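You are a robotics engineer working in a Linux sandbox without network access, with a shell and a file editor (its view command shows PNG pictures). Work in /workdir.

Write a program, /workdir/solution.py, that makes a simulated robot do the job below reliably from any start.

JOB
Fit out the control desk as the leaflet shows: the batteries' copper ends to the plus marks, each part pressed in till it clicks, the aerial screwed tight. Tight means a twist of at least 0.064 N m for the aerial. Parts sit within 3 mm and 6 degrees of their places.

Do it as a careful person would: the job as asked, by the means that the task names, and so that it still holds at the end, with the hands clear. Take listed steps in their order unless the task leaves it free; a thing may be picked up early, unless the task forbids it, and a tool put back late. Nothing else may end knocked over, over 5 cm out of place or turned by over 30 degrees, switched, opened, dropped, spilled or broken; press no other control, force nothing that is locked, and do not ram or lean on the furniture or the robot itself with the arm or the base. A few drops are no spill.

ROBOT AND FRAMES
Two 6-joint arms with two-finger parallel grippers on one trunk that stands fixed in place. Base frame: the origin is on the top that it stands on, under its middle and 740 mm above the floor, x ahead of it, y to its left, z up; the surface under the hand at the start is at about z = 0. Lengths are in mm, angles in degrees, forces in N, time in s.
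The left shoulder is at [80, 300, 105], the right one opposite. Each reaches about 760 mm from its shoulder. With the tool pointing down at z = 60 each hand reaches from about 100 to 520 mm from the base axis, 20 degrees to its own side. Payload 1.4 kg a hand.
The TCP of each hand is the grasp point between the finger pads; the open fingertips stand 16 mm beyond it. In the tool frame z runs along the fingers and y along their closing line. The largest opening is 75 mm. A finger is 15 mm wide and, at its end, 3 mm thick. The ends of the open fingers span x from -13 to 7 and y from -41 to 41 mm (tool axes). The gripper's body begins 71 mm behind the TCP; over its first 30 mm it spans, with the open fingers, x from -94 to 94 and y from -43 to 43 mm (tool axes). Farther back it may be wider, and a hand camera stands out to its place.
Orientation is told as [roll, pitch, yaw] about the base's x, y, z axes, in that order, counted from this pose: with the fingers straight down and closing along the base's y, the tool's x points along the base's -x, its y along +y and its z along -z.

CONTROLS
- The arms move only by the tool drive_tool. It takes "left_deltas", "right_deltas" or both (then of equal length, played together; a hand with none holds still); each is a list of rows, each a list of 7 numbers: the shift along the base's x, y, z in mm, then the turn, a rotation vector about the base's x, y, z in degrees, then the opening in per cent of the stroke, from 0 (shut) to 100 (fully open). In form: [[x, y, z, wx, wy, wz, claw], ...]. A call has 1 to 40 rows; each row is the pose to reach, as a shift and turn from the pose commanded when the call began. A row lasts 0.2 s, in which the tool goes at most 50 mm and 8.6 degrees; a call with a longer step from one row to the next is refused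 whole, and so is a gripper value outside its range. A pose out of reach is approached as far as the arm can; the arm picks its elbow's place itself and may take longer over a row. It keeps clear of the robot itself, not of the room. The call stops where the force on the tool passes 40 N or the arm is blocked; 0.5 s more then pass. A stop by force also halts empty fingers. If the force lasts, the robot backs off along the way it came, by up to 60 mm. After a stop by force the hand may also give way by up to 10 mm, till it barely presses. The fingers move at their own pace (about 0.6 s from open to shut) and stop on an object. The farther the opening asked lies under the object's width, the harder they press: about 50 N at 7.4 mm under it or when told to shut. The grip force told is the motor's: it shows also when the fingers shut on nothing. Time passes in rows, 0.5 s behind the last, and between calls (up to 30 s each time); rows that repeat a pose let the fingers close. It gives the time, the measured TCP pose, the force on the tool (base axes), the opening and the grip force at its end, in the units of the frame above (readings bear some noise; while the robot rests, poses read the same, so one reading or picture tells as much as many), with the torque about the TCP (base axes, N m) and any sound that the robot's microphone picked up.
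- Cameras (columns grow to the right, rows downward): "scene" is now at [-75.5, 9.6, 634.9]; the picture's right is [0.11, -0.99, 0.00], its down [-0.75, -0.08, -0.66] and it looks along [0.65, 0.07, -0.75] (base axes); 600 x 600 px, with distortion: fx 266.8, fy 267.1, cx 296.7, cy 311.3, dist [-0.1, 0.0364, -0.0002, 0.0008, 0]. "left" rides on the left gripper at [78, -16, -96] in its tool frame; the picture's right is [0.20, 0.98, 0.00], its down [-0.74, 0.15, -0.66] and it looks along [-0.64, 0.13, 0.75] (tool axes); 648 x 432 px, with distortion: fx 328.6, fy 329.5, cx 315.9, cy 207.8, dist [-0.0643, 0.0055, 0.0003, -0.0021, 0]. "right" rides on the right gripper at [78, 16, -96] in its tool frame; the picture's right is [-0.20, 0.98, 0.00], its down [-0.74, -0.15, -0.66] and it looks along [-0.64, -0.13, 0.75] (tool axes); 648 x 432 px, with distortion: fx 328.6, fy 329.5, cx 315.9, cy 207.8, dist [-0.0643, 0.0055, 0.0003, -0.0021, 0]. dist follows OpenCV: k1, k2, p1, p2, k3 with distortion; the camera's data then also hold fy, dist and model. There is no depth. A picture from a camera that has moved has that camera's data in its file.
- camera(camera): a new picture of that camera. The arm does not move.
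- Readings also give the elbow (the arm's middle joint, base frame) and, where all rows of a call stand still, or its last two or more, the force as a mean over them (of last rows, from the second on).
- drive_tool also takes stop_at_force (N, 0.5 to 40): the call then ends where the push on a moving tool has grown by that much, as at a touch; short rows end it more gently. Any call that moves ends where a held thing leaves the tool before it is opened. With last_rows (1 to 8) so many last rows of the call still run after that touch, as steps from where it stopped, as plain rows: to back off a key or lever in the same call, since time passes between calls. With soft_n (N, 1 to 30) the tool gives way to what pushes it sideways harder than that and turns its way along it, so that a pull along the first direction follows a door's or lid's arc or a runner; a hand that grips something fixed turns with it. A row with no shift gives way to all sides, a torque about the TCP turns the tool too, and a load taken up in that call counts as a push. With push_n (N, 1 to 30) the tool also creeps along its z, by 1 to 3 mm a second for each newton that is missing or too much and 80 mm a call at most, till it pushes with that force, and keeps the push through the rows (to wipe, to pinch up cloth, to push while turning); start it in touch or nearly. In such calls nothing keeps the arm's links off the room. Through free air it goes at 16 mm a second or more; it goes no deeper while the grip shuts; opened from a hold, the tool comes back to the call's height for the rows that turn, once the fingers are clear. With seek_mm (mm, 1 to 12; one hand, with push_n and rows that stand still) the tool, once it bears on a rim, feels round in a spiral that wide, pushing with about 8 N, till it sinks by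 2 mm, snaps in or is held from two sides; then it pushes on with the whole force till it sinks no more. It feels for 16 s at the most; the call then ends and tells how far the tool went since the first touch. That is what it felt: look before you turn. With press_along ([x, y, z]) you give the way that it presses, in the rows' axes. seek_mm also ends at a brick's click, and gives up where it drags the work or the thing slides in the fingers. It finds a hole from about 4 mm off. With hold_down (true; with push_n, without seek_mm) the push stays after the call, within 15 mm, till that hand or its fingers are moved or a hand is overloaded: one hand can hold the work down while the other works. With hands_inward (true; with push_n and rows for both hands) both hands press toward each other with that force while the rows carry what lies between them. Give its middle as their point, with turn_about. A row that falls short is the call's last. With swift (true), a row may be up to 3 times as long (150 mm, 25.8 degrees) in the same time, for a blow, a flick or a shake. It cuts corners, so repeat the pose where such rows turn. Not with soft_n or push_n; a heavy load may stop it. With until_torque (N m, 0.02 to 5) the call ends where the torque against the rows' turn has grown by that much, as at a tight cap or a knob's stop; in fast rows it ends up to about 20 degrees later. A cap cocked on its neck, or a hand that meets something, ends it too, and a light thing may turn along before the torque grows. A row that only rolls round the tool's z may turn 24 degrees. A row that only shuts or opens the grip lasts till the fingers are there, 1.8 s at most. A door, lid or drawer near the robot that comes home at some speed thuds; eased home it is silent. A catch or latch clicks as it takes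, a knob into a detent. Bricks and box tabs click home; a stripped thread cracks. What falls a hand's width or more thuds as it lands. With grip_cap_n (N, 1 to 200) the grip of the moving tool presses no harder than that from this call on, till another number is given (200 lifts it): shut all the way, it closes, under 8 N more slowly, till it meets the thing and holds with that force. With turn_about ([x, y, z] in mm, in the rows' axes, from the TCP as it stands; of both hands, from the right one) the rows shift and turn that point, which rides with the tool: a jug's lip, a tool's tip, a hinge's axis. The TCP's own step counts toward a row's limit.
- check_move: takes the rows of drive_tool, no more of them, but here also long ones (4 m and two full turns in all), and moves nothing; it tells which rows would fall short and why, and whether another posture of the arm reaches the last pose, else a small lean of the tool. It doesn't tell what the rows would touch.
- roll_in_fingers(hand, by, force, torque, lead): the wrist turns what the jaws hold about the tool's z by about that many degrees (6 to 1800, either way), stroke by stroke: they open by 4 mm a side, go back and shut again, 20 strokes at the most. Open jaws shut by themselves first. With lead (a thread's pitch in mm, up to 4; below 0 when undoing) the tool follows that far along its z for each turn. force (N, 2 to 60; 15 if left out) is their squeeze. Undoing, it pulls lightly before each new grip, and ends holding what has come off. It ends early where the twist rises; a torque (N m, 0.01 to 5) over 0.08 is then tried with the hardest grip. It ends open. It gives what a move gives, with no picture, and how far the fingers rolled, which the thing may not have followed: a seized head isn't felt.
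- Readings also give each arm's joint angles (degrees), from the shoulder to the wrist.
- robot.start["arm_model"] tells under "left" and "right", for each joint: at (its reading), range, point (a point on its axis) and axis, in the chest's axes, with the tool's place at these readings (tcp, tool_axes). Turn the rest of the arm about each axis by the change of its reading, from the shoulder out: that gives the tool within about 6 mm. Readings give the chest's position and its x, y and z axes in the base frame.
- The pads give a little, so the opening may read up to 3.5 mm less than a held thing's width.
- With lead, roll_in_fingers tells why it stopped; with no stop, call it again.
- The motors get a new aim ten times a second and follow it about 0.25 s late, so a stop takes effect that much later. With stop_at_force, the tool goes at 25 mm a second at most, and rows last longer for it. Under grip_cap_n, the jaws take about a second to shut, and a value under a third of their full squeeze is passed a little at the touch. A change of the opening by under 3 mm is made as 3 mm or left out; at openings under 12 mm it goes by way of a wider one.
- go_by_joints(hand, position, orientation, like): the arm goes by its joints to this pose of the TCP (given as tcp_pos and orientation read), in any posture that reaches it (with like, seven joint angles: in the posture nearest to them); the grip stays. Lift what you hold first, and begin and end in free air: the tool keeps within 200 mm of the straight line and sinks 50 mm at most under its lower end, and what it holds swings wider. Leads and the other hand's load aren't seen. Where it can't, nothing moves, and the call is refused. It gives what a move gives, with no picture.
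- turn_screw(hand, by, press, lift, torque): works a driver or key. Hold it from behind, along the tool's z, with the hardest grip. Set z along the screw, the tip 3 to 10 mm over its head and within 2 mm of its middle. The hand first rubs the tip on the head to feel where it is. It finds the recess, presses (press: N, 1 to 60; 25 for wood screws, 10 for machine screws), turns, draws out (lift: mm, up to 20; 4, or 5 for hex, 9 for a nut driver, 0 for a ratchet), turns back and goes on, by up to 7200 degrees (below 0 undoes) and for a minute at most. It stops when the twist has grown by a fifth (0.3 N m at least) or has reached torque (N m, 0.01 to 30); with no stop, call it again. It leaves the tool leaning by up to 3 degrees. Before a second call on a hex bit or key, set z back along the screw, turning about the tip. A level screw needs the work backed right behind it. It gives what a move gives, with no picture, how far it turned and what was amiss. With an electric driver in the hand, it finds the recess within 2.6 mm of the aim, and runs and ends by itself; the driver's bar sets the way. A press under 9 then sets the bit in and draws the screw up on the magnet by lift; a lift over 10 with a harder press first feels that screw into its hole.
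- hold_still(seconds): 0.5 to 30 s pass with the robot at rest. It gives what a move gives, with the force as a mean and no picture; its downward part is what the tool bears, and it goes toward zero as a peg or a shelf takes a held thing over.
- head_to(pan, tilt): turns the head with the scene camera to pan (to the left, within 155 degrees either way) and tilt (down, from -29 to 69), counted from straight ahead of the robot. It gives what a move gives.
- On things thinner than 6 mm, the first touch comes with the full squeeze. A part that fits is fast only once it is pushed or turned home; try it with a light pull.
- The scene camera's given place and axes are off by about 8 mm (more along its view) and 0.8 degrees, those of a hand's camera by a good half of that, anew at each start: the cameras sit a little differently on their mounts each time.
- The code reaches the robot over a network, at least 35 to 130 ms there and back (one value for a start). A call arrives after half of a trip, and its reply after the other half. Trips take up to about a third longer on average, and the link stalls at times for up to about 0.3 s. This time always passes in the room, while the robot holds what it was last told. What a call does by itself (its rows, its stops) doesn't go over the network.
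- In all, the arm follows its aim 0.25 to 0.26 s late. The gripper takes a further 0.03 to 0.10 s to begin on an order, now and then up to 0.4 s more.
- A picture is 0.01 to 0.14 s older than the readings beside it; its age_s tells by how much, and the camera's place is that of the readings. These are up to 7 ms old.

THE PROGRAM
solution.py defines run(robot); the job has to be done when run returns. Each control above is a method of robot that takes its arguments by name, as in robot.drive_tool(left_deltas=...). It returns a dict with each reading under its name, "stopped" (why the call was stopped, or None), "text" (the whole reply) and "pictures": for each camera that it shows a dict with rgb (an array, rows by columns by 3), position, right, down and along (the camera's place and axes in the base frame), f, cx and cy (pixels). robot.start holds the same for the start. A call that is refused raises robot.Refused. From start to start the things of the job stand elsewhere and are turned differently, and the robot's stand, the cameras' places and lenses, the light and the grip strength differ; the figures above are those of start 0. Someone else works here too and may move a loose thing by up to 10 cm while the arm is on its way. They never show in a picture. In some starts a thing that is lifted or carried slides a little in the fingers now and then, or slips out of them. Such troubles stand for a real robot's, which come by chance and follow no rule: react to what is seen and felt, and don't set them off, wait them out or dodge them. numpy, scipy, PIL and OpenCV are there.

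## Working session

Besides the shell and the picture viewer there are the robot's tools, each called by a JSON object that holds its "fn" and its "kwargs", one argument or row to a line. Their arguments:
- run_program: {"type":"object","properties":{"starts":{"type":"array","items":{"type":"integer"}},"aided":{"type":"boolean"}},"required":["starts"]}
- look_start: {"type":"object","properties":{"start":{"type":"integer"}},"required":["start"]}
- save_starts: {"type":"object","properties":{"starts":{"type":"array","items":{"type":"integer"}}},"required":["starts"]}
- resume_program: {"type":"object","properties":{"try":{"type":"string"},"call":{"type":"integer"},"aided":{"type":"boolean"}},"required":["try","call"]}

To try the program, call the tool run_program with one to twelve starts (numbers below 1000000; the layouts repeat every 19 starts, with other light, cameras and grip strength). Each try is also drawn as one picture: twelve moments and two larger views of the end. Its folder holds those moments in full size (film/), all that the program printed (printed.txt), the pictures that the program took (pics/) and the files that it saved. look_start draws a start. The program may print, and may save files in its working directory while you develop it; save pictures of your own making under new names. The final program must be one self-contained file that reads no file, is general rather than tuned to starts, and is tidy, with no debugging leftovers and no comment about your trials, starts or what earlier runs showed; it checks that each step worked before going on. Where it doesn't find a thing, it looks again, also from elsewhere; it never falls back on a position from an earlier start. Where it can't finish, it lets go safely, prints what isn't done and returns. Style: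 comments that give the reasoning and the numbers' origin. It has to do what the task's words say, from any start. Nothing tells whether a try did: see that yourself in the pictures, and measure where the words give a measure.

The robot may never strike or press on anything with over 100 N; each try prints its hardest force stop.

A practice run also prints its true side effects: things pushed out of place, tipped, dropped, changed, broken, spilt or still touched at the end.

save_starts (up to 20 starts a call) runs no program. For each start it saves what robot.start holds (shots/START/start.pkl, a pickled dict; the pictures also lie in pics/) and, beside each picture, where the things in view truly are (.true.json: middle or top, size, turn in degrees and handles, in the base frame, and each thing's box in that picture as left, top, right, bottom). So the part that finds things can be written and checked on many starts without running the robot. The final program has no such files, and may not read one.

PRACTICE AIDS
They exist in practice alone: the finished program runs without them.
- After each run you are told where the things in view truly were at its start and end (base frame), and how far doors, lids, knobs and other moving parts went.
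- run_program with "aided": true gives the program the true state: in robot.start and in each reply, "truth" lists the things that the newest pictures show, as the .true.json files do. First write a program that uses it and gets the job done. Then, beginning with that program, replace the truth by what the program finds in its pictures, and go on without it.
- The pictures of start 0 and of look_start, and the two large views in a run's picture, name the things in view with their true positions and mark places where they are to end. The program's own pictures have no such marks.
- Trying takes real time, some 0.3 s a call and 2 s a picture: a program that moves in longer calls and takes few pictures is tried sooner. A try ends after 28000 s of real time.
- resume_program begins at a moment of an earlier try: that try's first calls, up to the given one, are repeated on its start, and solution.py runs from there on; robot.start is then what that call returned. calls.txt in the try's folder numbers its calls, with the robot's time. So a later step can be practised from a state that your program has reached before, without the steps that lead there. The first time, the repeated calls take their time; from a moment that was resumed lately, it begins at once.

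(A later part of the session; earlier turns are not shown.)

```bash
cd /workdir; cp solution.py dev/dev_031.py; cp dev/final_candidate_026.py solution.py; sed -n 1,520p solution.py
```

```text
"""Fits out the control desk: four batteries, their cover, the radio module, the trim knob, the arming plug,
two joystick modules and the aerial, in the leaflet's order.

The arms' readings are some millimetres and degrees off, far more than the sockets allow. So:
- the scene camera only gives the rough lie of the board and the desk;
- each hand is calibrated on the desk, and the hands' cameras find the parts by fitting their outlines;
- a held part and its socket are measured in one and the same picture, and the rest is done by touch;
- a part counts as fitted when it has clicked (the aerial: when the twist stops the wrist) and is seen in its seat.
Whatever goes wrong is a Setback, after which the next move is planned anew from what is seen.
"""

import copy
import itertools
from contextlib import contextmanager, suppress
from functools import cached_property

import cv2
import numpy as np
from scipy.spatial import ConvexHull
from scipy.spatial.transform import Rotation

cv2.setNumThreads(1)

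# ---------------------------------------------------------------------------
# Poses (4 x 4 matrices, mm and degrees; most helpers take stacks of them)
# ---------------------------------------------------------------------------

UP = np.array([0.0, 0.0, 1.0])


def shift(x=0.0, y=0.0, z=0.0):
    x, y, z = np.broadcast_arrays(x, y, z)
    pose = np.tile(np.eye(4), x.shape + (1, 1))
    pose[..., :3, 3] = np.stack([x, y, z], -1)
    return pose


def _turn(angle, i, j):
    angle = np.radians(np.asarray(angle, float))
    pose = np.tile(np.eye(4), angle.shape + (1, 1))
    pose[..., i, i] = pose[..., j, j] = np.cos(angle)
    pose[..., j, i] = np.sin(angle)
    pose[..., i, j] = -np.sin(angle)
    return pose


def rot_x(angle):
    return _turn(angle, 1, 2)


def rot_y(angle):
    return _turn(angle, 2, 0)


def rot_z(angle):
    return _turn(angle, 0, 1)


def inverse(pose):
    out = np.zeros_like(pose)
    out[..., :3, :3] = np.swapaxes(pose[..., :3, :3], -1, -2)
    out[..., :3, 3] = -np.einsum("...ij,...j->...i", out[..., :3, :3], pose[..., :3, 3])
    out[..., 3, 3] = 1.0
    return out


def apply(pose, points):
    """Points (n, 3) carried by a pose, or by each pose of a stack."""
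    return np.asarray(points, float) @ np.swapaxes(pose[..., :3, :3], -1, -2) + pose[..., None, :3, 3]


def nudged(pose, step):
    """The pose shifted by step[:3] and turned about its own origin by the rotation vector step[3:]."""
    out = pose.copy()
    out[:3, :3] = Rotation.from_rotvec(step[3:], degrees=True).as_matrix() @ pose[:3, :3]
    out[:3, 3] += step[:3]
    return out


def gap(start, end):
    """The step that nudges start onto end."""
    turn = Rotation.from_matrix(end[:3, :3] @ start[:3, :3].T).as_rotvec(degrees=True)
    return np.r_[end[:3, 3] - start[:3, 3], turn]


def apart(a, b):
    """Distance and angle between two poses."""
    step = gap(a, b)
    return norm(step[:3]), norm(step[3:])


def norm(vectors):
    return np.sqrt(np.einsum("...i,...i", vectors, vectors))


def unit(vectors):
    return vectors / (norm(vectors)[..., None] + 1e-12)


def middle_of(points):
    return (points.min(0) + points.max(0)) / 2


def heading(vector):
    return np.degrees(np.arctan2(vector[1], vector[0]))


def level(pose, z):
    """The pose set level at this height."""
    return shift(*pose[:2, 3], z) @ rot_z(heading(pose[:2, 0]))


def angle_between(a, b):
    return np.degrees(np.arccos(np.clip(np.sum(unit(a) * unit(b), -1), -1, 1)))


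def grid(*axes):
    """All combinations of the given values, one array an axis."""
    return [a.ravel() for a in np.meshgrid(*axes, indexing="ij")]


# ---------------------------------------------------------------------------
# Arm kinematics. The lengths are those of robot.start["arm_model"]. The joints
# are counted alike for both arms: base yaw, shoulder, elbow, wrist pitch, wrist
# yaw, roll, with all but the elbow at zero when the tool points straight ahead.
# ---------------------------------------------------------------------------

SIDE = {"left": 1, "right": -1}
BASE = {hand: np.array([60.0, 300.0 * side, 0.0]) for hand, side in SIDE.items()}
SHOULDER = (20.0, 105.0)
UPPER_ARM = 264.0
FOREARM = (245.0, 60.0)
WRIST = 74.0
TOOL_OFFSET = (44.0, 0.0, 166.3)  # the TCP lies 44 mm beside the roll axis
JOINT_MIN = np.array([-148.0, -88.0, 2.0, -88.0, -88.0, -118.0])
JOINT_MAX = np.array([148.0, 118.0, 175.0, 88.0, 88.0, 118.0])
TOOL_DOWN = rot_y(180)  # the tool's axes at orientation [0, 0, 0]


def link_frames(hand, q):
    """Frames at the shoulder, the elbow, the two wrist joints and the TCP."""
    q = np.moveaxis(np.asarray(q, float), -1, 0)
    shoulder = shift(*BASE[hand]) @ rot_z(q[0]) @ shift(SHOULDER[0], 0, SHOULDER[1]) @ rot_y(q[1])
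    elbow = shoulder @ shift(z=UPPER_ARM) @ rot_y(q[2] - 90)
    pitch = elbow @ shift(FOREARM[0], 0, FOREARM[1]) @ rot_y(q[3])
    yaw = pitch @ shift(WRIST) @ rot_z(q[4])
    return shoulder, elbow, pitch, yaw, yaw @ rot_x(q[5]) @ rot_y(90) @ shift(*TOOL_OFFSET)


def forward(hand, q):
    return link_frames(hand, q)[-1]


def solve(hand, pose):
    """Joint angles (elbow up) for a tool pose; NaN where the arm is too short."""
    wrist = pose[..., :3, 3] - pose[..., :3, :3] @ TOOL_OFFSET - BASE[hand]
    swing = np.degrees(np.arctan2(wrist[..., 1], wrist[..., 0]))
    local = rot_z(-swing) @ pose @ rot_y(-90)
    yaw = np.degrees(np.arcsin(np.clip(local[..., 1, 0], -1, 1)))
    pitch = np.degrees(np.arctan2(-local[..., 2, 0], local[..., 0, 0]))
    rest = rot_z(-yaw) @ rot_y(-pitch) @ local
    roll = np.degrees(np.arctan2(rest[..., 2, 1], rest[..., 1, 1]))
    out = norm(wrist[..., :2]) - WRIST * np.cos(np.radians(pitch)) - SHOULDER[0]
    high = wrist[..., 2] + WRIST * np.sin(np.radians(pitch)) - SHOULDER[1]
    span = np.hypot(out, high)
    cosine = (UPPER_ARM**2 + span**2 - np.hypot(*FOREARM) ** 2) / (2 * UPPER_ARM * span)
    lean = np.pi / 2 - np.arctan2(high, out) - np.arccos(np.where(abs(cosine) <= 1, cosine, np.nan))
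    slope = np.degrees(np.arctan2(FOREARM[1], FOREARM[0])
                       - np.arctan2(high - UPPER_ARM * np.cos(lean), out - UPPER_ARM * np.sin(lean)))
    lean = np.degrees(lean)
    return np.stack([swing, lean, slope - lean + 90, pitch - slope, yaw, roll], -1)


def joint_room(q):
    """Degrees left to the nearest joint stop; negative where the pose can't be reached."""
    return np.nan_to_num(np.minimum(q - JOINT_MIN, JOINT_MAX - q).min(-1), nan=-99.0)


# ---------------------------------------------------------------------------
# Shapes: everything that is looked for is a union of convex, one-coloured solids
# ---------------------------------------------------------------------------


class Solid:
    """The convex hull of some corners, with points sampled along its edges."""

    def __init__(self, corners, colour, spacing=2.0):
        self.corners, self.colour = np.array(corners, float), colour
        hull = ConvexHull(self.corners)
        self.planes, self.volume = np.unique(hull.equations.round(5), axis=0), hull.volume
        samples = []
        for face, neighbours in enumerate(hull.neighbors):
            for opposite, other in enumerate(neighbours):
                normals = hull.equations[[face, other], :3]
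                if other > face and normals[0] @ normals[1] < 0.9999:
                    a, b = self.corners[np.delete(hull.simplices[face], opposite)]
                    count = max(1, round(norm(b - a) / spacing))
                    samples += [(a + (b - a) * (k + 0.5) / count, unit(b - a), *normals) for k in range(count)]
        self.samples = np.array(samples)  # point, direction, the two faces' normals

    def crossing(self, origins, directions, skin):
        """Where each ray enters and leaves the solid, grown by skin (enters > leaves: a miss)."""
        height = origins @ self.planes[:, :3].T + self.planes[:, 3] - skin
        rate = directions @ self.planes[:, :3].T
        at = -height / np.where(abs(rate) < 1e-9, 1e-9, rate)
        inward = rate <= -1e-9
        return np.where(inward, at, -np.inf).max(1), np.where(inward, np.inf, at).min(1)


def block(x, y, z, colour):
    return Solid(list(itertools.product(x, y, z)), colour)


def chamfered(x, y, z, foot, head, colour):
    """A block whose lower and upper edges are cut back by foot and head."""
    levels = ((z[0], foot), (z[0] + foot, 0), (z[1] - head, 0), (z[1], head))
    return Solid([(a, b, height) for height, cut in levels
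                  for a in (x[0] + cut, x[1] - cut) for b in (y[0] + cut, y[1] - cut)], colour)


def lathed(profile, colour, centre=(0.0, 0.0), sides=24):
    """A convex solid turned about a vertical axis from (height, radius) pairs."""
    angles = np.arange(sides) * 2 * np.pi / sides
    return Solid([(centre[0] + r * np.cos(a), centre[1] + r * np.sin(a), z) for z, r in profile for a in angles], colour)


def hidden_by(solids, pose, points, eye, skin):
    """Which points the solids hide from the eye."""
    back = inverse(pose)
    points, eye = apply(back, points), apply(back, [eye])
    hidden = np.zeros(len(points), bool)
    for solid in solids:
        enters, leaves = solid.crossing(points, eye - points, skin)
        hidden |= (enters < leaves) & (leaves > 0) & (enters < 1)
    return hidden


class Edges:
    """Edge points of a model, in its own frame, as seen from one place.

    outward points from the side that has the named colour to the side that hasn't.
    """

    def __init__(self, points, along, outward, colours):
        self.points, self.along, self.outward = points, along, outward
        self.colours = np.broadcast_to(colours, len(points))

    def __getitem__(self, chosen):
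        return Edges(self.points[chosen], self.along[chosen], self.outward[chosen], self.colours[chosen])

    @staticmethod
    def joined(parts):
        return Edges(*[np.concatenate([getattr(p, name) for p in parts])
                       for name in ("points", "along", "outward", "colours")])

    @staticmethod
    def line(a, b, outward, colour, spacing, margin=0.0):
        a, b = np.array(a, float), np.array(b, float)
        a, b = a + unit(b - a) * margin, b - unit(b - a) * margin
        count = max(1, round(norm(b - a) / spacing))
        points = a + np.outer((np.arange(count) + 0.5) / count, b - a)
        return Edges(points, np.tile(unit(b - a), (count, 1)), np.tile(np.array(outward, float), (count, 1)), colour)

    @staticmethod
    def rectangle(centre, half, colour, spacing, margin=1.5):
        corners = np.array(centre) + np.array([[-1, -1, 0], [1, -1, 0], [1, 1, 0], [-1, 1, 0]]) * [*half, 0]
        return Edges.joined([Edges.line(a, b, np.cross(unit(b - a), UP), colour, spacing, margin)
                             for a, b in zip(corners, np.roll(corners, -1, 0))])

    @staticmethod
    def circle(centre, radius, colour, count):
        outward = rot_z(np.arange(count) * 360 / count)[:, :3, 0]
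        return Edges(np.array(centre) + radius * outward, np.cross(UP, outward), outward, colour)


class Outline:
    """A model whose edges are the same from everywhere."""

    def __init__(self, *edges):
        self.outline = Edges.joined(edges)

    def edges(self, eye):
        return self.outline


class Shape:
    """Solids that move as one, and which of their edges count.

    Besides the outline: with creases, the sharp edges inside it; with lid, the rim of the top face.
    span: only those between these heights.
    """

    def __init__(self, solids, creases=False, lid=False, span=(-np.inf, np.inf)):
        self.solids, self.creases, self.span = solids, creases, span
        self.corners = np.concatenate([solid.corners for solid in solids])
        self.lid = self.corners[:, 2].max() - 0.01 if lid else np.inf

    def edges(self, eye):
        found = []
        for solid in self.solids:
            points, along, first, second = np.swapaxes(solid.samples, 0, 1)
            facing = [np.sum(normals * (eye - points), 1) > 0 for normals in (first, second)]
            rim = facing[0] != facing[1]
            crease = facing[0] & facing[1] & ((np.sum(first * second, 1) < 0.5) & self.creases | (points[:, 2] > self.lid))
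            edges = Edges(points, along, first + second, np.where(rim, solid.colour, "any"))
            edges = edges[(rim | crease) & (points[:, 2] > self.span[0]) & (points[:, 2] < self.span[1])]
            for other in self.solids:
                if other is not solid:
                    # An edge doesn't show behind another solid, nor (unless shaded) before one of its own colour.
                    enters, leaves = other.crossing(edges.points, unit(eye - edges.points), -0.05)
                    blends = other.colour == solid.colour
                    if self.creases and blends:
                        edges.colours = np.where(enters < leaves, "any", edges.colours)
                    edges = edges[(enters > leaves) | (leaves < 0.3) & (self.creases or not blends or edges.points[:, 2] > self.lid)]
            found.append(edges)
        return Edges.joined(found)


def box(pose, x, y, z):
    """A box from its extents in the frame of the pose: (pose of its middle, half sizes)."""
    low, high = np.array([x, y, z], float).T
    return pose @ shift(*(low + high) / 2), (high - low) / 2


def drum(pose, radius, z):
    """A round box about the z axis of the pose: (pose of its middle, [radius, half height])."""
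    return pose @ shift(z=(z[0] + z[1]) / 2), np.array([radius, (z[1] - z[0]) / 2])


def placed(pose, boxes):
    return [(pose @ where, half) for where, half in boxes]


# ---------------------------------------------------------------------------
# Colours, after a white balance on the desk's top. Hue is what glints and shadows
# change least, so most colours are a band of hue and a least saturation.
# ---------------------------------------------------------------------------

COLOURS = {  # middle hue, half width, saturation from which it begins to count, and counts fully
    "copper": (27, 9, 0.42, 0.58), "orange": (20, 10, 0.30, 0.48), "gold": (46, 9, 0.36, 0.48),
    "red": (356, 13, 0.25, 0.45), "green": (135, 35, 0.18, 0.35), "blue": (222, 18, 0.36, 0.50),
    "mat": (213, 25, 0.10, 0.18)}


def neutralising(pixels):
    """The gains that make these pixels' middle colour grey."""
    logs = np.log(pixels.reshape(-1, 3) + 4.0)
    return np.exp(np.median(logs[:, 1:2] - logs, 0))


def likeness(rgb, colour):
    """0..1: how much white-balanced pixels look like one of the things' colours."""
    hsv = cv2.cvtColor(np.ascontiguousarray(rgb, np.float32).reshape(1, -1, 3), cv2.COLOR_RGB2HSV)
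    hue, saturation, value = np.moveaxis(hsv.reshape(rgb.shape), -1, 0)
    if colour == "dark":
        return ramp(value, 0.52, 0.30) * ramp(saturation, 0.50, 0.30)
    if colour == "dim":  # a dark thing in any light
        return ramp(value, 0.90, 0.60) * ramp(saturation, 0.50, 0.30)
    if colour == "pale":
        return ramp(saturation, 0.24, 0.14) * ramp(value, 0.45, 0.6)
    if colour == "slate":  # the cover: the mat's hue at about half its saturation, or a glint
        return ramp(saturation, 0.28, 0.20) * ramp(rgb[..., 2] - rgb[..., 0], -0.03, 0.03) * ramp(value, 0.25, 0.40)
    middle, half, faint, full = COLOURS[colour]
    return ramp(abs((hue - middle + 180) % 360 - 180), half + 5, half - 2) * ramp(saturation, faint, full) * ramp(value, 0.06, 0.14)


# ---------------------------------------------------------------------------
# Pictures, and fitting a model's edges to them
# ---------------------------------------------------------------------------


class View:
    """One picture with its lens, the camera's best known pose and what is known to block it."""

    def __init__(self, picture, pose=None, balance=(1.0, 1.0, 1.0)):
        self.picture = picture
        self.told = np.eye(4)
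        self.told[:3] = np.array([picture[k] for k in ("right", "down", "along", "position")]).T
        self.told[:3, :3] = Rotation.from_matrix(self.told[:3, :3]).as_matrix()
        self.pose = self.told if pose is None else pose
        self.balance = np.array(balance, np.float32)
        self.size = np.array(picture["rgb"].shape[1::-1])
        self.focal = np.array([picture["f"], picture.get("fy", picture["f"])])
        self.centre = np.array([picture["cx"], picture["cy"]])
        self.distortion = np.array(picture.get("dist", np.zeros(5)), float)
        self.blocked = np.zeros(self.size[::-1], np.uint8)  # pixels covered by the hand
        self.blockers = []  # (solids, pose) of other things in the way
        self.likenesses = {}

    @property
    def eye(self):
        return self.pose[:3, 3]

    @cached_property
    def rgb(self):
        """White-balanced, slightly smoothed against grain, and scaled so that the picture's light parts are 1."""
        rgb = cv2.GaussianBlur(self.picture["rgb"].astype(np.float32), (0, 0), 0.7) * self.balance
        return rgb / np.float32(np.percentile(rgb[::8, ::8].max(2), 80))

    def like(self, colour):
        if colour not in self.likenesses:
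            self.likenesses[colour] = likeness(self.rgb, colour)
        return self.likenesses[colour]

    def project(self, points):
        local = (points - self.eye) @ self.pose[:3, :3]
        depth = np.maximum(local[..., 2], 1.0)
        x, y = local[..., 0] / depth, local[..., 1] / depth
        k1, k2, p1, p2, k3 = self.distortion
        r = np.minimum(x * x + y * y, 3.0)  # the polynomial only holds a little way past the corners
        radial = 1 + r * (k1 + r * (k2 + r * k3))
        return np.stack([x * radial + 2 * p1 * x * y + p2 * (r + 2 * x * x),
                         y * radial + 2 * p2 * x * y + p1 * (r + 2 * y * y)], -1) * self.focal + self.centre

    def rays(self, pixels):
        lens = np.array([[self.focal[0], 0, self.centre[0]], [0, self.focal[1], self.centre[1]], [0, 0, 1]])
        flat = cv2.undistortPoints(np.array(pixels, float).reshape(-1, 1, 2), lens, self.distortion)[:, 0]
        return unit(np.c_[flat, np.ones(len(flat))] @ self.pose[:3, :3].T)

    def on_plane(self, pixels, z):
        """Where the pixels' rays meet the level plane at height z."""
        rays = self.rays(pixels)
        return self.eye + rays * ((z - self.eye[2]) / np.minimum(rays[:, 2], -1e-3))[:, None]

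    def lookup(self, image, pixels):
        """The image's values at the nearest pixels."""
        index = np.clip(pixels + 0.5, 0, self.size - 1).astype(np.intp)
        return image[index[..., 1], index[..., 0]]

    def shows(self, pixels):
        """Which pixels lie in the picture and aren't covered by the hand."""
        return ((pixels > 3) & (pixels < self.size - 4)).all(-1) & (self.lookup(self.blocked, pixels) == 0)

    def sees(self, points):
        """Which points are in the picture with nothing known in the way."""
        shown = self.shows(self.project(points))
        for solids, where in self.blockers:
            shown[shown] = ~hidden_by(solids, where, points[shown], self.eye, 0.0)
        return shown

    def cover(self, solids, pose, margin):
        """Marks the solids' outline, grown by margin pixels, as blocked."""
        mask = np.zeros_like(self.blocked)
        for solid in solids:
            outline = self.project(apply(pose, np.r_[solid.corners, solid.samples[::4, 0]]))
            cv2.fillConvexPoly(mask, cv2.convexHull(np.clip(outline, -2000, 2000).round().astype(np.int32)), 1)
        self.blocked |= cv2.dilate(mask, np.ones((2 * margin + 1,) * 2, np.uint8))

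    def edges_of(self, model, pose):
        """The model's edges that should show here: world points, pixels, outward normals and colours."""
        edges = model.edges(apply(inverse(pose), [self.eye])[0])
        points = apply(pose, edges.points)
        pixels = self.project(points)
        along = self.project(apply(pose, edges.points + 0.1 * edges.along)) - pixels
        outward = self.project(apply(pose, edges.points + 0.1 * edges.outward)) - pixels
        normals = unit(along[:, ::-1] * [1, -1])
        normals *= np.where(np.sum(normals * outward, 1) < 0, -1, 1)[:, None]
        shown = self.sees(points)
        return points[shown], pixels[shown], normals[shown], edges.colours[shown]

    def nearest_edges(self, pixels, normals, colours, reach):
        """Along each normal, the offset in pixels to the likeliest edge within reach, and how clear it is."""
        offsets = np.arange(-reach - 2.0, reach + 2.01, 0.5)
        line = pixels[:, None] + normals[:, None] * offsets[:, None]
        sideways = (normals[:, ::-1] * [1, -1])[:, None]
        profile = sum(cv2.remap(self.rgb, (line + k * sideways).astype(np.float32), None, cv2.INTER_LINEAR,
                                borderMode=cv2.BORDER_REPLICATE) for k in (-1.2, 0, 1.2)) / 3
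        change = norm(profile[:, 5:-3] - profile[:, 3:-5])
        contrast = change / np.sqrt(profile[:, 4:-4].mean(2) + 0.05)
        offsets, rank = offsets[4:-4], np.sqrt(contrast)
        for colour in set(colours):
            chosen = colours == colour
            rank[chosen] *= edge_likeness(profile[chosen, :-8], profile[chosen, 8:], colour)
        peak = (change[:, 1:-1] >= change[:, :-2]) & (change[:, 1:-1] >= change[:, 2:])
        best = 1 + np.argmax(rank[:, 1:-1] * peak * np.exp(-0.7 * (offsets[1:-1] / reach) ** 2), 1)
        row = np.arange(len(best))
        a, b, c = change[row, best - 1], change[row, best], change[row, best + 1]
        found = offsets[best] + np.clip(0.25 * (a - c) / np.minimum(a - 2 * b + c, -1e-6), -0.25, 0.25)
        clear = ramp(rank[row, best], 0.10, 0.20) * peak[row, best - 1]
        return found, clear * self.shows(pixels + normals * found[:, None])


def ramp(value, zero, one):
    return np.clip((value - zero) / (one - zero), 0, 1)


def edge_likeness(inside, outside, colour):
    """How well the colours on the two sides of an edge suit the rim of a thing of this colour."""
    if colour in ("any", "slate"):
        return 1.0
    if colour == "darker":
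        return 0.3 + 0.7 * (outside.sum(-1) > inside.sum(-1))
    if colour == "dark":
        return 0.3 + 0.7 * (outside.max(-1) > inside.max(-1)) * ramp(inside.max(-1), 0.8, 0.45)
    own, other = likeness(inside, colour), likeness(outside, colour)
    return 0.3 + 0.7 * ramp(own - other, 0.0, 0.5)


class Fit:
    """A fitted pose, the share and the number of its edge points that were found, and its certainty."""

    def __init__(self, pose, share=0.0, count=0.0, information=None):
        self.pose, self.share, self.count, self.information = pose, share, count, information
        self.score, self.view = share, None


EDGE_NOISE = 0.8  # px; more than the scatter, as neighbouring edge points err alike


def fit(model, pose, views, spread, reaches=(6, 3, 2), prior=None):
    """Moves the model until its edges lie on the pictures' edges (robust Gauss-Newton).

    spread: how far the pose may stray from the prior (the starting pose if left out), either
    six standard deviations (shift, turn; base axes) or an information matrix.
    """
    prior = pose if prior is None else prior
    trust = np.diag(1.0 / np.square(spread)) if np.ndim(spread) == 1 else spread
    result = Fit(pose)
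    for reach in reaches:
        slopes, misses, weights = [], [], []
```

```bash
cd /workdir; cat src/47_parts.py src/48_finding.py
```

```text
# ---------------------------------------------------------------------------
# The parts. Each has its own frame, with z up as it sits on the desk. Outlines were
# fitted to hand-camera pictures from several sides; they are true to about 0.2 mm.
# ---------------------------------------------------------------------------

STILL = np.eye(4)
PAD_X = -1.0  # the middle of the pads near the tips


def grasp(point, yaw, tilt, reach):
    """The tool's pose on a part, closing on point; the tips end reach beyond it."""
    return shift(*point) @ rot_z(yaw) @ rot_y(tilt) @ TOOL_DOWN @ shift(-PAD_X, 0, reach - TIP)


def grasps(points, yaws, tilts, reaches, width):
    return [(grasp(*choice), width) for choice in itertools.product(points, yaws, tilts, reaches)]


def endwise(length, tilts=(0,)):
    """The grasps that take a lying part by its top and its foot."""
    return [(shift(z=length / 2) @ rot_x(90) @ tool, width) for tool, width in grasps([(0, 0, 0)], (0, 180), tilts, (4.0,), length)]


def spread_out(points, spacing):
    """Some of the points, such that none of the others is farther than spacing from one."""
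    chosen, distance = [], norm(points - points.mean(0)) + spacing
    while distance.max() > spacing:
        chosen.append(points[distance.argmax()])
        distance = np.minimum(distance, norm(points - chosen[-1])) if len(chosen) > 1 else norm(points - chosen[0])
    return np.array(chosen)


class Kind:
    """What is known of one kind of part.

    solids: the first has the colour that is looked for first. bulk: its boxes, for keeping clear.
    rests: the ways it can lie on level ground, the usual ones first. steady: which of them to set it down in.
    twins: turns that leave it the same for gripping and fitting.
    holds: (tool pose, width) of the grasps with which it can be fitted. spare: those that only serve to move it.
    held: which edges to go by when it is in the fingers, as for a Shape.
    lip: the height of a foot that isn't part of its outline.
    sight: between which angles to the vertical the camera should look at it for fitting. From low down it can't place the socket.
    """

    def __init__(self, name, solids, bulk, rests, twins, holds, spare=(), creases=False, held=None, lip=0.0, steady=(0, 1),
                 sight=(0, 60)):
        self.name, self.bulk, self.twins, self.lip, self.sight = name, bulk, np.array(twins), lip, sight
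        self.shape, self.held, self.colour = Shape(solids, creases), Shape(solids, **{"creases": creases, **(held or {})}), solids[0].colour
        self.mark = np.concatenate([solid.corners for solid in solids if solid.colour == self.colour])
        self.middle = middle_of(self.shape.corners)
        self.centre = np.average([middle_of(solid.corners) for solid in solids], 0, [solid.volume for solid in solids])  # of mass
        self.rests = [rest @ shift(*-self.middle) for rest in rests]
        self.rests = [shift(z=lip - apply(rest, self.shape.corners)[:, 2].min()) @ rest for rest in self.rests]
        self.steady = [rest for order, rest in enumerate(self.rests) if order in steady]
        self.holds, self.widths = (np.array(column) for column in zip(*holds, *spare))
        self.fitting = len(holds)
        self.rims = np.concatenate([solid.samples[::2, 0] for solid in solids])
        self.skin = spread_out(np.concatenate([solid.samples[:, 0] for solid in solids]), 7.0)
        self.spheres = np.c_[self.skin, np.ones(len(self.skin))]
        self.fill = [(solid.colour, spread_out(0.7 * solid.samples[:, 0] + 0.3 * solid.corners.mean(0), 5.0))
                     for solid in solids]


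def lying(solid):
    return Solid(apply(rot_y(90), solid.corners), solid.colour)


ALL_ROUND = rot_z(np.arange(0, 360, 15))
SQUARE = (0, 90, 180, 270)
FROM_BELOW = (125, -125, 140, -140, 180)  # the tilts that take a part which stands on its head


def either_way(*angles):
    return sorted({sign * angle for angle in angles for sign in (1, -1)}, key=abs)


BATTERY = Kind(
    "battery",
    [lying(lathed([(7.9, 6.8), (23.2, 6.8), (23.7, 6.3)], "copper")), lying(lathed([(-25, 6.3), (-24.5, 6.8), (7.9, 6.8)], "dark"))],
    [drum(rot_y(90), 7, (-25, 25))], [STILL], rot_x([0, 8, -8, 16, -16]),
    grasps([(0, 0, 0)], (0, 180), either_way(0, 12, 24), (4.0,), 14.0),
    spare=grasps([(0, 0, 0)], (90, 270), either_way(0, 20, 40), (3.0,), 50.0)
    + grasps([(-18, 0, 0), (18, 0, 0)], (0, 180), either_way(0, 20, 40), (3.0,), 14.0))
COVER = Kind(
    "battery cover",
    [block((-62, 62), (-42, 42), (6.2, 9), "slate"), block((-21.7, 21.7), (-6.5, 6.5), (9, 21.8), "slate")],
    [box(STILL, (-62, 62), (-42, 42), (0, 9)), box(STILL, (-22, 22), (-6.5, 6.5), (9, 22))], [STILL], rot_z([0, 180]),
    grasps([(0, 0, 17)], (0, 180), either_way(0, 12, 24), (4.5,), 13.0),
    spare=grasps([(0, 0, 17)], (90, 270), either_way(0, 20, 40), (4.0,), 43.4), creases=True, lip=6.2)
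COVER_HANDLE = Shape(COVER.shape.solids[1:], creases=True)
RADIO = Kind(
    "radio module",
    [chamfered((-21.6, 21.6), (-10.6, 10.6), (0, 34), 2.2, 0.7, "blue"), chamfered((-15, -9), (5, 15.1), (0, 33.7), 2.0, 0, "blue")],
    [box(STILL, (-21.6, 21.6), (-10.6, 10.6), (0, 34)), box(STILL, (-15, -9), (10, 15.1), (0, 34))],
    [STILL, rot_x(90), rot_y(-8.4) @ rot_x(-90), rot_y(90), rot_y(-90), rot_x(180)], [STILL],
    grasps([(0, 0, 26)], (90, 270), either_way(0, 18, 35, 45, 55), (6.0,), 43.2)
    + grasps([(0, 0, 17)], (90, 270), either_way(70, 90, 110), (5.0,), 43.2)
    + grasps([(6, 0, 26)], (0,), either_way(0, 15), (8.0,), 21.2) + grasps([(11, 0, 26)], (180,), either_way(0, 15), (8.0,), 21.2),
    spare=grasps([(0, 0, 10)], (90, 270), FROM_BELOW, (6.0,), 43.2) + endwise(34.0, either_way(90, 125, 135, 145)),
    creases=True, held={"lid": True})
KNOB = Kind(
    "trim knob",
    [lathed([(3, 11.8), (16.6, 11.8), (19, 10.7)], "green"), lathed([(0, 13.1), (2.4, 13.1), (4, 11.8)], "green")],
    [drum(STILL, 12, (0, 19))], [STILL, rot_x(95), rot_x(180)], ALL_ROUND,
    grasps([(0, 0, 12)], (0,), either_way(0, 15, 30, 45, 55, 90), (6.0,), 23.6),
    spare=grasps([(0, 0, 7)], (0,), FROM_BELOW, (5.0,), 26.2), held={"lid": True})
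PLUG = Kind(
    "arming plug",
    [lathed([(16, 7), (30, 7)], "red"), lathed([(28.6, 7), (30.2, 8.5), (34.8, 8.5), (35.8, 7.7)], "red"),
     lathed([(13, 8.95), (16.2, 8.95)], "red"), lathed([(-0.2, 3.3), (0.8, 4.3), (13, 4.3)], "gold")],
    [drum(STILL, 9, (13, 36)), drum(STILL, 4.3, (0, 13))], [STILL, rot_x(91), rot_x(180)], ALL_ROUND,
    grasps([(0, 0, 32)], (0,), either_way(0, 15, 30), (8.0,), 17.2)
    + grasps([(0, 0, 32)], (0,), either_way(45, 55, 70, 90, 110), (4.5,), 17.2),
    spare=grasps([(0, 0, 15)], (0,), either_way(60, 90, 120, 140), (4.0,), 17.9) + endwise(36.0),
    held={"lid": True}, steady=(1,), sight=(33, 72))  # it stays upright only in its stand; from above its cap hides its pin
JOYSTICK = Kind(
    "joystick module",
    [lathed([(44.2, 4), (46.2, 7.9), (53.5, 7.9), (56, 5.4)], "orange"), chamfered((-15.6, 15.6), (-15.6, 15.6), (0, 24.5), 1.5, 0, "dark"),
     lathed([(24.5, 11), (28.5, 8.3), (31, 3.5)], "dark")],
    [box(STILL, (-15.6, 15.6), (-15.6, 15.6), (0, 24.5)), drum(STILL, 8, (24.5, 56))], [STILL, rot_x(90)], rot_z(SQUARE),
    grasps([(0, 0, 23)], (0,), either_way(0, 15), (4.5,), 31.2)
    + grasps([(0, 0, 17)], (0,), either_way(30, 40, 50, 60, 75, 90, 110), (7.0,), 31.2),
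    spare=endwise(56.0), held={"creases": True})
AERIAL = Kind(
    "aerial",
    [lathed([(0, 8.1), (0.9, 8.9), (14, 8.9)], "gold"), lathed([(14, 7), (30.8, 6.9), (35.8, 5)], "dark"),
     lathed([(30.8, 5.05), (88, 3.95), (92, 2.4)], "dark")],
    [drum(STILL, 9, (0, 31)), drum(STILL, 5, (31, 92))], [STILL, rot_x(93.6)], ALL_ROUND,
    grasps([(0, 0, 27)], (0,), (0,), (4.0,), 14.0),  # only from straight above can it be felt onto its stud
    spare=grasps([(0, 0, 25)], (0,), either_way(40, 45, 50, 70, 90), (4.0,), 14.0)
    + grasps([(0, 0, 44)], (0,), either_way(70, 90), (2.5,), 9.6),
    held={"span": (2, np.inf)})  # the shiny nut's foot mirrors the desk
KINDS = (BATTERY, COVER, RADIO, KNOB, PLUG, JOYSTICK, AERIAL)  # in the leaflet's order


class Seat:
    """A part's place on the desk. depth: how far above it the part meets its socket."""

    def __init__(self, kind, place, height, depth):
        self.kind, self.local, self.depth = kind, shift(*place, height), depth
        self.filled = False  # its part is in the socket
        self.home = False  # and has clicked, or is tight
        self.presses = 0  # how often it has been gripped and pressed anew


def all_seats():
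    return ([Seat(BATTERY, place, -13, 10) for place in CRADLES]
            + [Seat(COVER, BAY, -6.2, 6.2), Seat(RADIO, RADIO_POCKET, -14, 14), Seat(KNOB, TRIM_SHAFT, 2.5, 11.5),
               Seat(PLUG, KEY_HOLE, -13, 13)]
            + [Seat(JOYSTICK, place, -14, 14) for place in STICK_POCKETS] + [Seat(AERIAL, AERIAL_STUD, 3, 8)])


# ---------------------------------------------------------------------------
# Finding a loose part: blobs of its colour, then guesses at how it lies, then edge fits
# ---------------------------------------------------------------------------

FOUND = 0.42  # least score of a fit that is believed
SURE = 0.6  # from here on it needs no second look
ODD = 0.9  # counts against the ways of lying that only come of a fall


class Ground:
    """What parts lie on: the table, and terraces on it given as (pose of the top, half sizes)."""

    def __init__(self, *terraces):
        self.terraces = terraces
        self.levels = [0.0] + [pose[2, 3] for pose, _ in terraces]

    def height(self, points):
        flat = points.reshape(-1, 3)
        height = np.zeros(len(flat))
        for pose, half in self.terraces:
            height[(abs(apply(inverse(pose), flat)[:, :2]) < half).all(1)] = pose[2, 3]
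        return height.reshape(points.shape[:-1])

    def lift(self, kind, poses):
        """How far a part at each of the poses has to go up (or down) to just touch what is under it."""
        points = apply(poses, kind.rims)
        height = self.height(points)
        under = height < apply(poses, [kind.middle])[..., 2] + 5  # anything higher is a wall beside it
        return (np.where(under, height, 0.0) + kind.lip - points[..., 2]).max(-1)


def come_to_rest(kind, pose, ground):
    """Lowers a part that lies level onto the ground, or tips it over an edge."""
    centre = apply(pose, [kind.centre])[0]
    tips = [STILL]
    if np.ptp(ground.height(apply(pose, kind.rims))) > 0:
        tips += [rot_z(way) @ rot_y(angle) @ rot_z(-way) for angle in range(2, 22, 2)
                 for way in heading(pose[:2, 0]) + np.array((0, 180) if kind is BATTERY else SQUARE)]
    poses = shift(*centre) @ np.array(tips) @ shift(*-centre) @ pose
    lift = ground.lift(kind, poses)
    return shift(z=lift.min()) @ poses[lift.argmin()]


def settled(kind, pose, ground):
    """How a part comes to lie that is let go at this pose: in the nearest of its rests."""
    ups = (np.array(kind.rests)[:, None] @ kind.twins)[..., 2, :3].reshape(-1, 3)  # in the part's own frame
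    turn = Rotation.align_vectors([pose[2, :3]], [ups[np.argmax(ups @ pose[2, :3])]])[0]
    pose = pose @ nudged(shift(*kind.centre), np.r_[0, 0, 0, turn.as_rotvec(degrees=True)]) @ shift(*-kind.centre)
    return shift(z=ground.lift(kind, pose)) @ pose


def colour_match(view, kind, poses):
    """For each pose, how well the picture has the part's colours where they would be."""
    matches = []
    for colour in dict(kind.fill):
        pixels = view.project(apply(poses, np.concatenate([points for own, points in kind.fill if own == colour])))
        shown = view.shows(pixels)
        matches.append(((view.lookup(view.like(colour), pixels) * shown).sum(-1) + 0.5) / (shown.sum(-1) + 1))
    return np.mean(matches, 0)


# The word on the radio's top, a millimetre to each character.
RADIO_LABEL = ("#####....#....####...#...###..",
               "##.##...###...##.##..#..##.##.",
               "#...##..###...#...#######...##",
               "#####..#####..#...#######...##",
               "#####..#####..#...####.##...##",
               "#..##..##..#####.##..#..##.##.",
               "#...#..#...#..####...#...###..")


def label_match(view, pose):
    """The correlation of the picture with the word on the radio's top; 0 if that face doesn't show."""
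    ink = np.array([[letter == "#" for letter in row] for row in RADIO_LABEL], float)
    y, x = grid(np.arange(3, -4, -1), np.arange(-14.5, 15))
    points = np.c_[x, y, np.full(len(x), 34)]
    shown = view.sees(apply(pose, points))
    if unit(view.eye - apply(pose, points).mean(0)) @ pose[:3, 2] < 0.2 or shown.mean() < 0.5:
        return 0.0
    slips = shift(*grid(*[np.arange(-2, 2.1, 0.5)] * 2))  # the pose may be that far off
    rgb = view.lookup(view.rgb, view.project(apply(pose @ slips, points[shown])))
    return np.corrcoef(ink.ravel()[shown], rgb[..., 0] / (rgb[..., 2] + 0.02))[0, 1:].max()


def right_way_round(view, pose, ground):
    """The radio's outline is nearly the same four ways round; the word on its top and its rib tell them apart."""
    flips = pose @ shift(z=17) @ np.array([rot_x(180), rot_y(180), rot_z(180)]) @ shift(z=-17)
    poses = [pose] + [come_to_rest(RADIO, settled(RADIO, flip, ground), ground) for flip in flips]  # on its rib it leans
    fits = [fit_loose(view, RADIO, each, 4.0) for each in poses]
    matches = [label_match(view, each.pose) for each in fits]
    if max(matches) > 0.5:
        return fits[np.argmax(matches)]
    distance = norm(view.eye - pose[:3, 3])
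    for each in fits:  # from close by, a top that faces the camera would have shown its word
        facing = unit(view.eye - apply(each.pose, [RADIO.middle])[0]) @ each.pose[:3, 2]
        each.score *= np.interp(facing * (distance < 260), [0.25, 0.45], [1, 0.55]) * (ODD if each.pose[2, 1:3].min() < -0.5 else 1)
    second, best = sorted(fits, key=weight)[-2:]
    best.score *= 0.85 if weight(second) < 0.85 * weight(best) and distance < 340 and best.pose[2, 2] > -0.5 else 0.6
    return best


def weight(found):
    """Of fits that are about as good, the one that explains more edges is the likelier."""
    return found.score * found.count**0.3


def judged(view, kind, found):
    """Adds a score of 0..1 to a fit: edges found and colours met, less where much of the part is hidden."""
    seen = view.sees(apply(found.pose, kind.skin)).mean()
    found.score = found.share * min(1.0, colour_match(view, kind, found.pose) / 0.75) * ramp(seen, 0.1, 0.6)
    if kind is COVER:  # a corner of the mat or a shadow can pass for its plate, but has no handle
        found.score *= ramp(support(view, COVER_HANDLE, found.pose), 0.05, 0.6)
    if kind is RADIO and found.score < SURE and label_match(view, found.pose) > 0.65:
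        found.score = found.share + 0.15  # glare can wash out a face's colour and rims, but its word vouches for it
    found.view = view
    return found


def tipped(kind, pose):
    return min(angle_between(pose[2, :3], rest[2, :3]) for rest in kind.rests) > 1.5


def best_of(fits):
    return max(fits, key=lambda found: found.score)


def fit_loose(view, kind, pose, reach=5.0):
    """Fits a part that rests on something. reach: how many mm it may be off."""
    lean = 4.0 if tipped(kind, pose) else 1.0
    pixels = max(3.0, reach * view.focal[0] / norm(pose[:3, 3] - view.eye))
    return judged(view, kind, fit(kind.shape, pose, [view], [10, 10, 2.5, lean, lean, 15], (pixels, pixels / 2 + 1, 2.5, 2)))


def fit_again(view, kind, pose):
    """Fits a part that lies within some millimetres of this pose."""
    found = fit_loose(view, kind, pose, 7.0)
    if kind is COVER and found.share > 0.35:
        # It has no colour to go by. Its long sides still fit when it is off lengthwise, and its shadow's when it is off sideways.
        for steps in (shift(x=np.array(either_way(6, 12, 18))), shift(y=np.array(either_way(7, 14)))):
            found = best_of([found, *[fit_loose(view, kind, found.pose @ step) for step in steps]])
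    if kind is not COVER and found.score < SURE:  # it may have caught on wrong edges; the best of six more tries has to be clearly good
        other = best_of(fit_loose(view, kind, shift(*step) @ pose) for step in 4 * np.r_[np.eye(3), -np.eye(3)])
        return other if other.score > max(found.score, 0.55) else found
    return found


def follow(view, kind, pose, ground):
    """Fits a part that is believed to lie at this pose, and sets right what an earlier picture may have got wrong."""
    found = fit_again(view, kind, pose)
    if tipped(kind, pose):
        found = best_of([found, fit_again(view, kind, settled(kind, pose, ground))])
    if kind is COVER and found.score < 0.75:
        return best_of([found, *find_cover(view, ground, lambda spots: norm(spots - pose[:3, 3]) < 45)])
    if kind is RADIO and found.score > FOUND and label_match(view, found.pose) < 0.5:
        turned = right_way_round(view, found.pose, ground)
        return turned if label_match(view, turned.pose) > 0.5 else found
    return found


def blobs(view, kind):
    """The pixels of each patch of the part's colour that has about the right size."""
    mask = (view.like(kind.colour) > 0.45) & (view.blocked == 0)
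    mask = cv2.morphologyEx(mask.astype(np.uint8), cv2.MORPH_CLOSE, np.ones((5, 5), np.uint8))
    for outline in cv2.findContours(mask, cv2.RETR_EXTERNAL, cv2.CHAIN_APPROX_SIMPLE)[0]:
        area, pixels = cv2.contourArea(outline), outline[:, 0].astype(float)
        if area > 6:
            spot = view.on_plane([pixels.mean(0)], 20.0)
            distance = norm(spot[0] - view.eye)
            full = np.prod(np.sort(np.ptp(kind.mark, axis=0))[1:]) * (view.focal[0] / distance) ** 2
            if 0.1 * full < area < 3.5 * full and distance < 900:
                yield pixels


COMPASS = rot_z(np.arange(0, 360, 30))[:, :2, 0]


def guesses(view, kind, blob, rest, ground, height):
    """The likeliest poses of a part that lies so on ground of this height, if the blob is its mark."""
    reach = (blob @ COMPASS.T).max(0)
    middle = 2 * reach @ COMPASS / len(COMPASS)
    ray = view.rays([middle])[0]
    poses = rot_z(np.arange(0, 360, 10)) @ rest
    marks = apply(poses, [middle_of(kind.mark)])[:, 0]
    spot = view.on_plane([middle], marks[0, 2] + height)
    if height not in ground.height(spot + np.c_[10 * COMPASS, np.zeros(len(COMPASS))]):
        return
    poses[:, :3, 3] += spot - marks
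    misfit = abs((view.project(apply(poses, kind.mark)) @ COMPASS.T).max(1) - reach).mean(1) / np.ptp(blob, axis=0).mean()
    match = colour_match(view, kind, poses) - misfit
    peaks = np.flatnonzero((match >= np.roll(match, 1)) & (match >= np.roll(match, -1)) & (match > 0.35))
    for pose in poses[peaks[np.argsort(-match[peaks])][:3 if kind is RADIO else 1]]:
        rested = come_to_rest(kind, pose, ground)
        yield shift(*ray[:2] * (rested - pose)[2, 3] / ray[2]) @ rested


def find_loose(view, kind, ground, wanted):
    """Fits for the parts of this kind that lie on the ground, at places for which wanted() holds."""
    if kind is COVER:
        return find_cover(view, ground, wanted)
    found = []
    for blob in blobs(view, kind):
        if not wanted(view.on_plane([blob.mean(0)] * 3, np.array([10.0, 35.0, 60.0]))).any():
            continue
        fits = []
        for (order, rest), height in itertools.product(enumerate(kind.rests), ground.levels):
            for pose in guesses(view, kind, blob, rest, ground, height):
                if wanted(apply(pose, [kind.middle]))[0]:
                    fits.append(fit_loose(view, kind, pose))
                    fits[-1].score *= 1.0 if order < 2 else ODD
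        if not fits:
            continue
        best = max(fits, key=weight)
        if kind is RADIO:
            fits = [right_way_round(view, best.pose, ground)]
        elif kind is JOYSTICK and best.pose[2, 2] > 0.9:  # its round cap says nothing of its turn
            fits += [fit_loose(view, kind, best.pose @ rot_z(turn)) for turn in (22, 45, 68)]
        found.append(max(fits, key=weight))
    return found


def find_cover(view, ground, wanted):
    """The cover is nearly the mat's colour, so its guesses come from its outline."""
    rim = Edges.joined([Edges.rectangle((0, 0, 9), (62, 42), "any", 12.0), Edges.rectangle((0, 0, 21.8), (21.7, 6.5), "any", 8.0)])
    plate = np.c_[(*grid((-45, -15, 15, 45), (-28, 28)), np.full(8, 9))]
    x, y = grid(np.arange(40, 560, 6.0), np.arange(-520, 520, 6.0))
    spots = np.c_[x, y, np.zeros(len(x))]
    spots[:, 2] = np.where(ground.height(spots) > BOARD_TOP, DESK_TOP, BOARD_TOP)  # it spans the bay
    spots = spots[view.sees(spots + 20 * UP) & wanted(spots) & (norm(spots - view.eye) < 520)]
    slate = cv2.blur(view.like("slate"), (9, 9))
    spots = spots[view.lookup(slate, view.project(spots + 15 * UP)) > 0.25]
    if not len(spots):
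        return []
    field, starts = edge_field(view, 2.0), []
    for turn in rot_z(np.arange(0, 180, 5)):
        points = apply(turn, rim.points) + spots[:, None]
        pixels = view.project(points)
        along = unit(view.project(points + apply(turn, rim.along)) - pixels)
        scores = edge_scores(view, field, pixels, along[..., ::-1] * [1, -1])
        scores *= view.lookup(slate, view.project(apply(turn, plate) + spots[:, None])).mean(1) + 0.3
        starts.append((scores.max(), shift(*spots[scores.argmax()]) @ turn))
    starts.sort(key=lambda start: -start[0])
    fits = [fit_loose(view, COVER, rested, 7.0) for _, pose in starts[:4] for rested in (pose, come_to_rest(COVER, pose, ground))]
    return [best_of(fit_again(view, COVER, best.pose) for best in {best_of(fits), max(fits, key=lambda found: found.share)})]


def slide(x, z, swing):
    """How a part can move between flat pads, which pinch it 8 mm beyond the TCP."""
    return shift(x, 0, z + 8) @ rot_y(swing) @ shift(z=-8)


SLIDES = [slide(*move) for move in ((0, 0, 0), (5, 0, 0), (-5, 0, 0), (0, 5, 0), (0, -5, 0), (0, 10, 0))]
SLIDES += [slide(0, 0, swing) for swing in either_way(7, 15, 28)]
WIDE_SWINGS = [slide(0, 0, swing) for swing in either_way(42, 56, 70, 85, 100, 115, 130)]


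def support(view, model, pose):
    """-1..1: each rim that is there speaks for the pose, each wrong colour just inside or outside of one against it."""
    _, pixels, normals, colours = view.edges_of(model, pose)
    if len(pixels) < 8:
        return -1.0
    found, clear = view.nearest_edges(pixels, normals, colours, 2)
    evidence = clear * ramp(abs(found), 1.4, 0.6)
    for colour in set(colours) - {"any", "slate"}:
        chosen = colours == colour
        inside, outside = ([pixels[chosen] + way * k * normals[chosen] for k in (2, 3.5)] for way in (-1, 1))
        # Glints and shade spoil the colour inside a true rim. Outside it much is dark, and the desk has marks in the parts' colours.
        own, shaded = (view.lookup(view.like(each), np.array(inside)).max(0) for each in (colour.replace("dark", "dim"), "dark"))
        beyond = view.lookup(view.like(colour), np.array(outside)).min(0) * (colour != "dark" and not view.blockers)
        against = (1 - evidence[chosen]) * (1 - own) * (1 - 0.7 * shaded)
        evidence[chosen] = (evidence[chosen] * (0.3 + 0.7 * own) - against) * (1 - beyond) - 0.4 * beyond
    return evidence.sum() / (len(evidence) + 3)


def edges_on(view, kind, pose):
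    """A model of whatever edges show on a part in this picture: rims, creases, print and glints."""
    field = edge_field(view, 0.8)
    pixels = np.argwhere(cv2.Canny(np.uint8(180 * np.sqrt(view.rgb.mean(2).clip(0, 2))), 25, 50, L2gradient=True))[::2, ::-1].astype(float)
    outline = view.project(apply(pose, kind.shape.corners))
    pixels = pixels[view.shows(pixels) & (abs(pixels - middle_of(outline)) < np.ptp(outline, axis=0) / 2 + 3).all(1)]
    if not len(pixels):
        return kind.shape
    camera = inverse(pose) @ view.pose
    rays = view.rays(pixels) @ pose[:3, :3]
    crossings = np.array([solid.crossing(camera[None, :3, 3], rays, 0.6) for solid in kind.shape.solids])
    depth = np.where(crossings[:, 0] < crossings[:, 1], crossings[:, 0], np.inf).min(0)
    across = unit(view.lookup(field, pixels)) @ camera[:3, :2].T
    hit = depth < np.inf
    return Outline(Edges(camera[:3, 3] + depth[hit, None] * rays[hit], np.cross(across, rays)[hit], across[hit], "any"))


def find_in_hand(view, kind, in_hand, earlier):
    """How a part lies in the fingers, from a view in the tool's frame.

    earlier: the views in which it lay as in_hand says. Gives its pose, the support for that, and whether it has moved.
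    """
    def fitted(views, start, mm):
        spread = [mm, 0.2, mm, 0.3, 2 * mm, 0.3] if earlier else [mm, 0.7, mm, 1.5, 2 * mm, 1.5]
        return fit(kind.held, start, views, spread, (3 * mm + 2, 2 * mm + 1, 3, 2)).pose

    def best(merit, poses, doubt):
        def worth(pose):
            move = pose @ inverse(in_hand)
            mm = norm(apply(move, skin) - skin).mean()
            shown = norm(view.project(apply(move, rims)) - view.project(rims)).sum() / (len(rims) + 1e-9) / 3  # 3 px to the mm
            return merit(pose) - doubt(mm) - 0.04 * max(mm - 2.5 * shown, 0)  # a move that hardly shows is mostly noise

        return max(poses, key=worth)

    def outline(pose):
        return support(view, kind.held, pose)

    skin, rims = apply(in_hand, kind.skin), view.edges_of(kind.held, in_hand)[0]
    poses = [fitted([view], in_hand, 1.2)]
    for moves, enough in ((SLIDES, 0.8), (WIDE_SWINGS, 0.25)):
        if max(map(outline, poses)) < enough:
            poses += [fitted([view], move @ in_hand, 2.5) for move in moves]
    if not earlier:
        pose = best(outline, poses, lambda mm: min(0.025 * mm, 0.25))
        return pose, outline(pose), True
    # Holes and marks behind a part offer edges of its own shape, so a move has to carry along all that was seen on it.
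    marks = edges_on(earlier[-1], kind, in_hand)
    poses += [fit(marks, pose, [view], [1, 0.1, 1, 0.1, 2, 0.1], (3, 2)).pose for pose in [in_hand, *poses]]
    pose = best(lambda pose: outline(pose) + 1.5 * support(view, marks, pose), [in_hand, *poses],
                lambda mm: min(0.06 * mm, 0.12 + 0.01 * mm, 0.25) + 0.06 * (mm > 0))
    if pose is not in_hand:
        return pose, outline(pose), True
    # It lies still, so all its pictures, with their different backgrounds, bear on one pose.
    views = [*earlier[:2], *earlier[2:][-1:], view]

    def overall(pose):
        return np.mean([support(each, kind.held, pose) for each in views])

    pose = best(overall, [in_hand, fitted(views, best(overall, poses, lambda mm: 0.025 * mm), 1.0)],
                lambda mm: 0.025 * mm + 0.04 * (mm > 0))
    return pose, overall(pose), False
```

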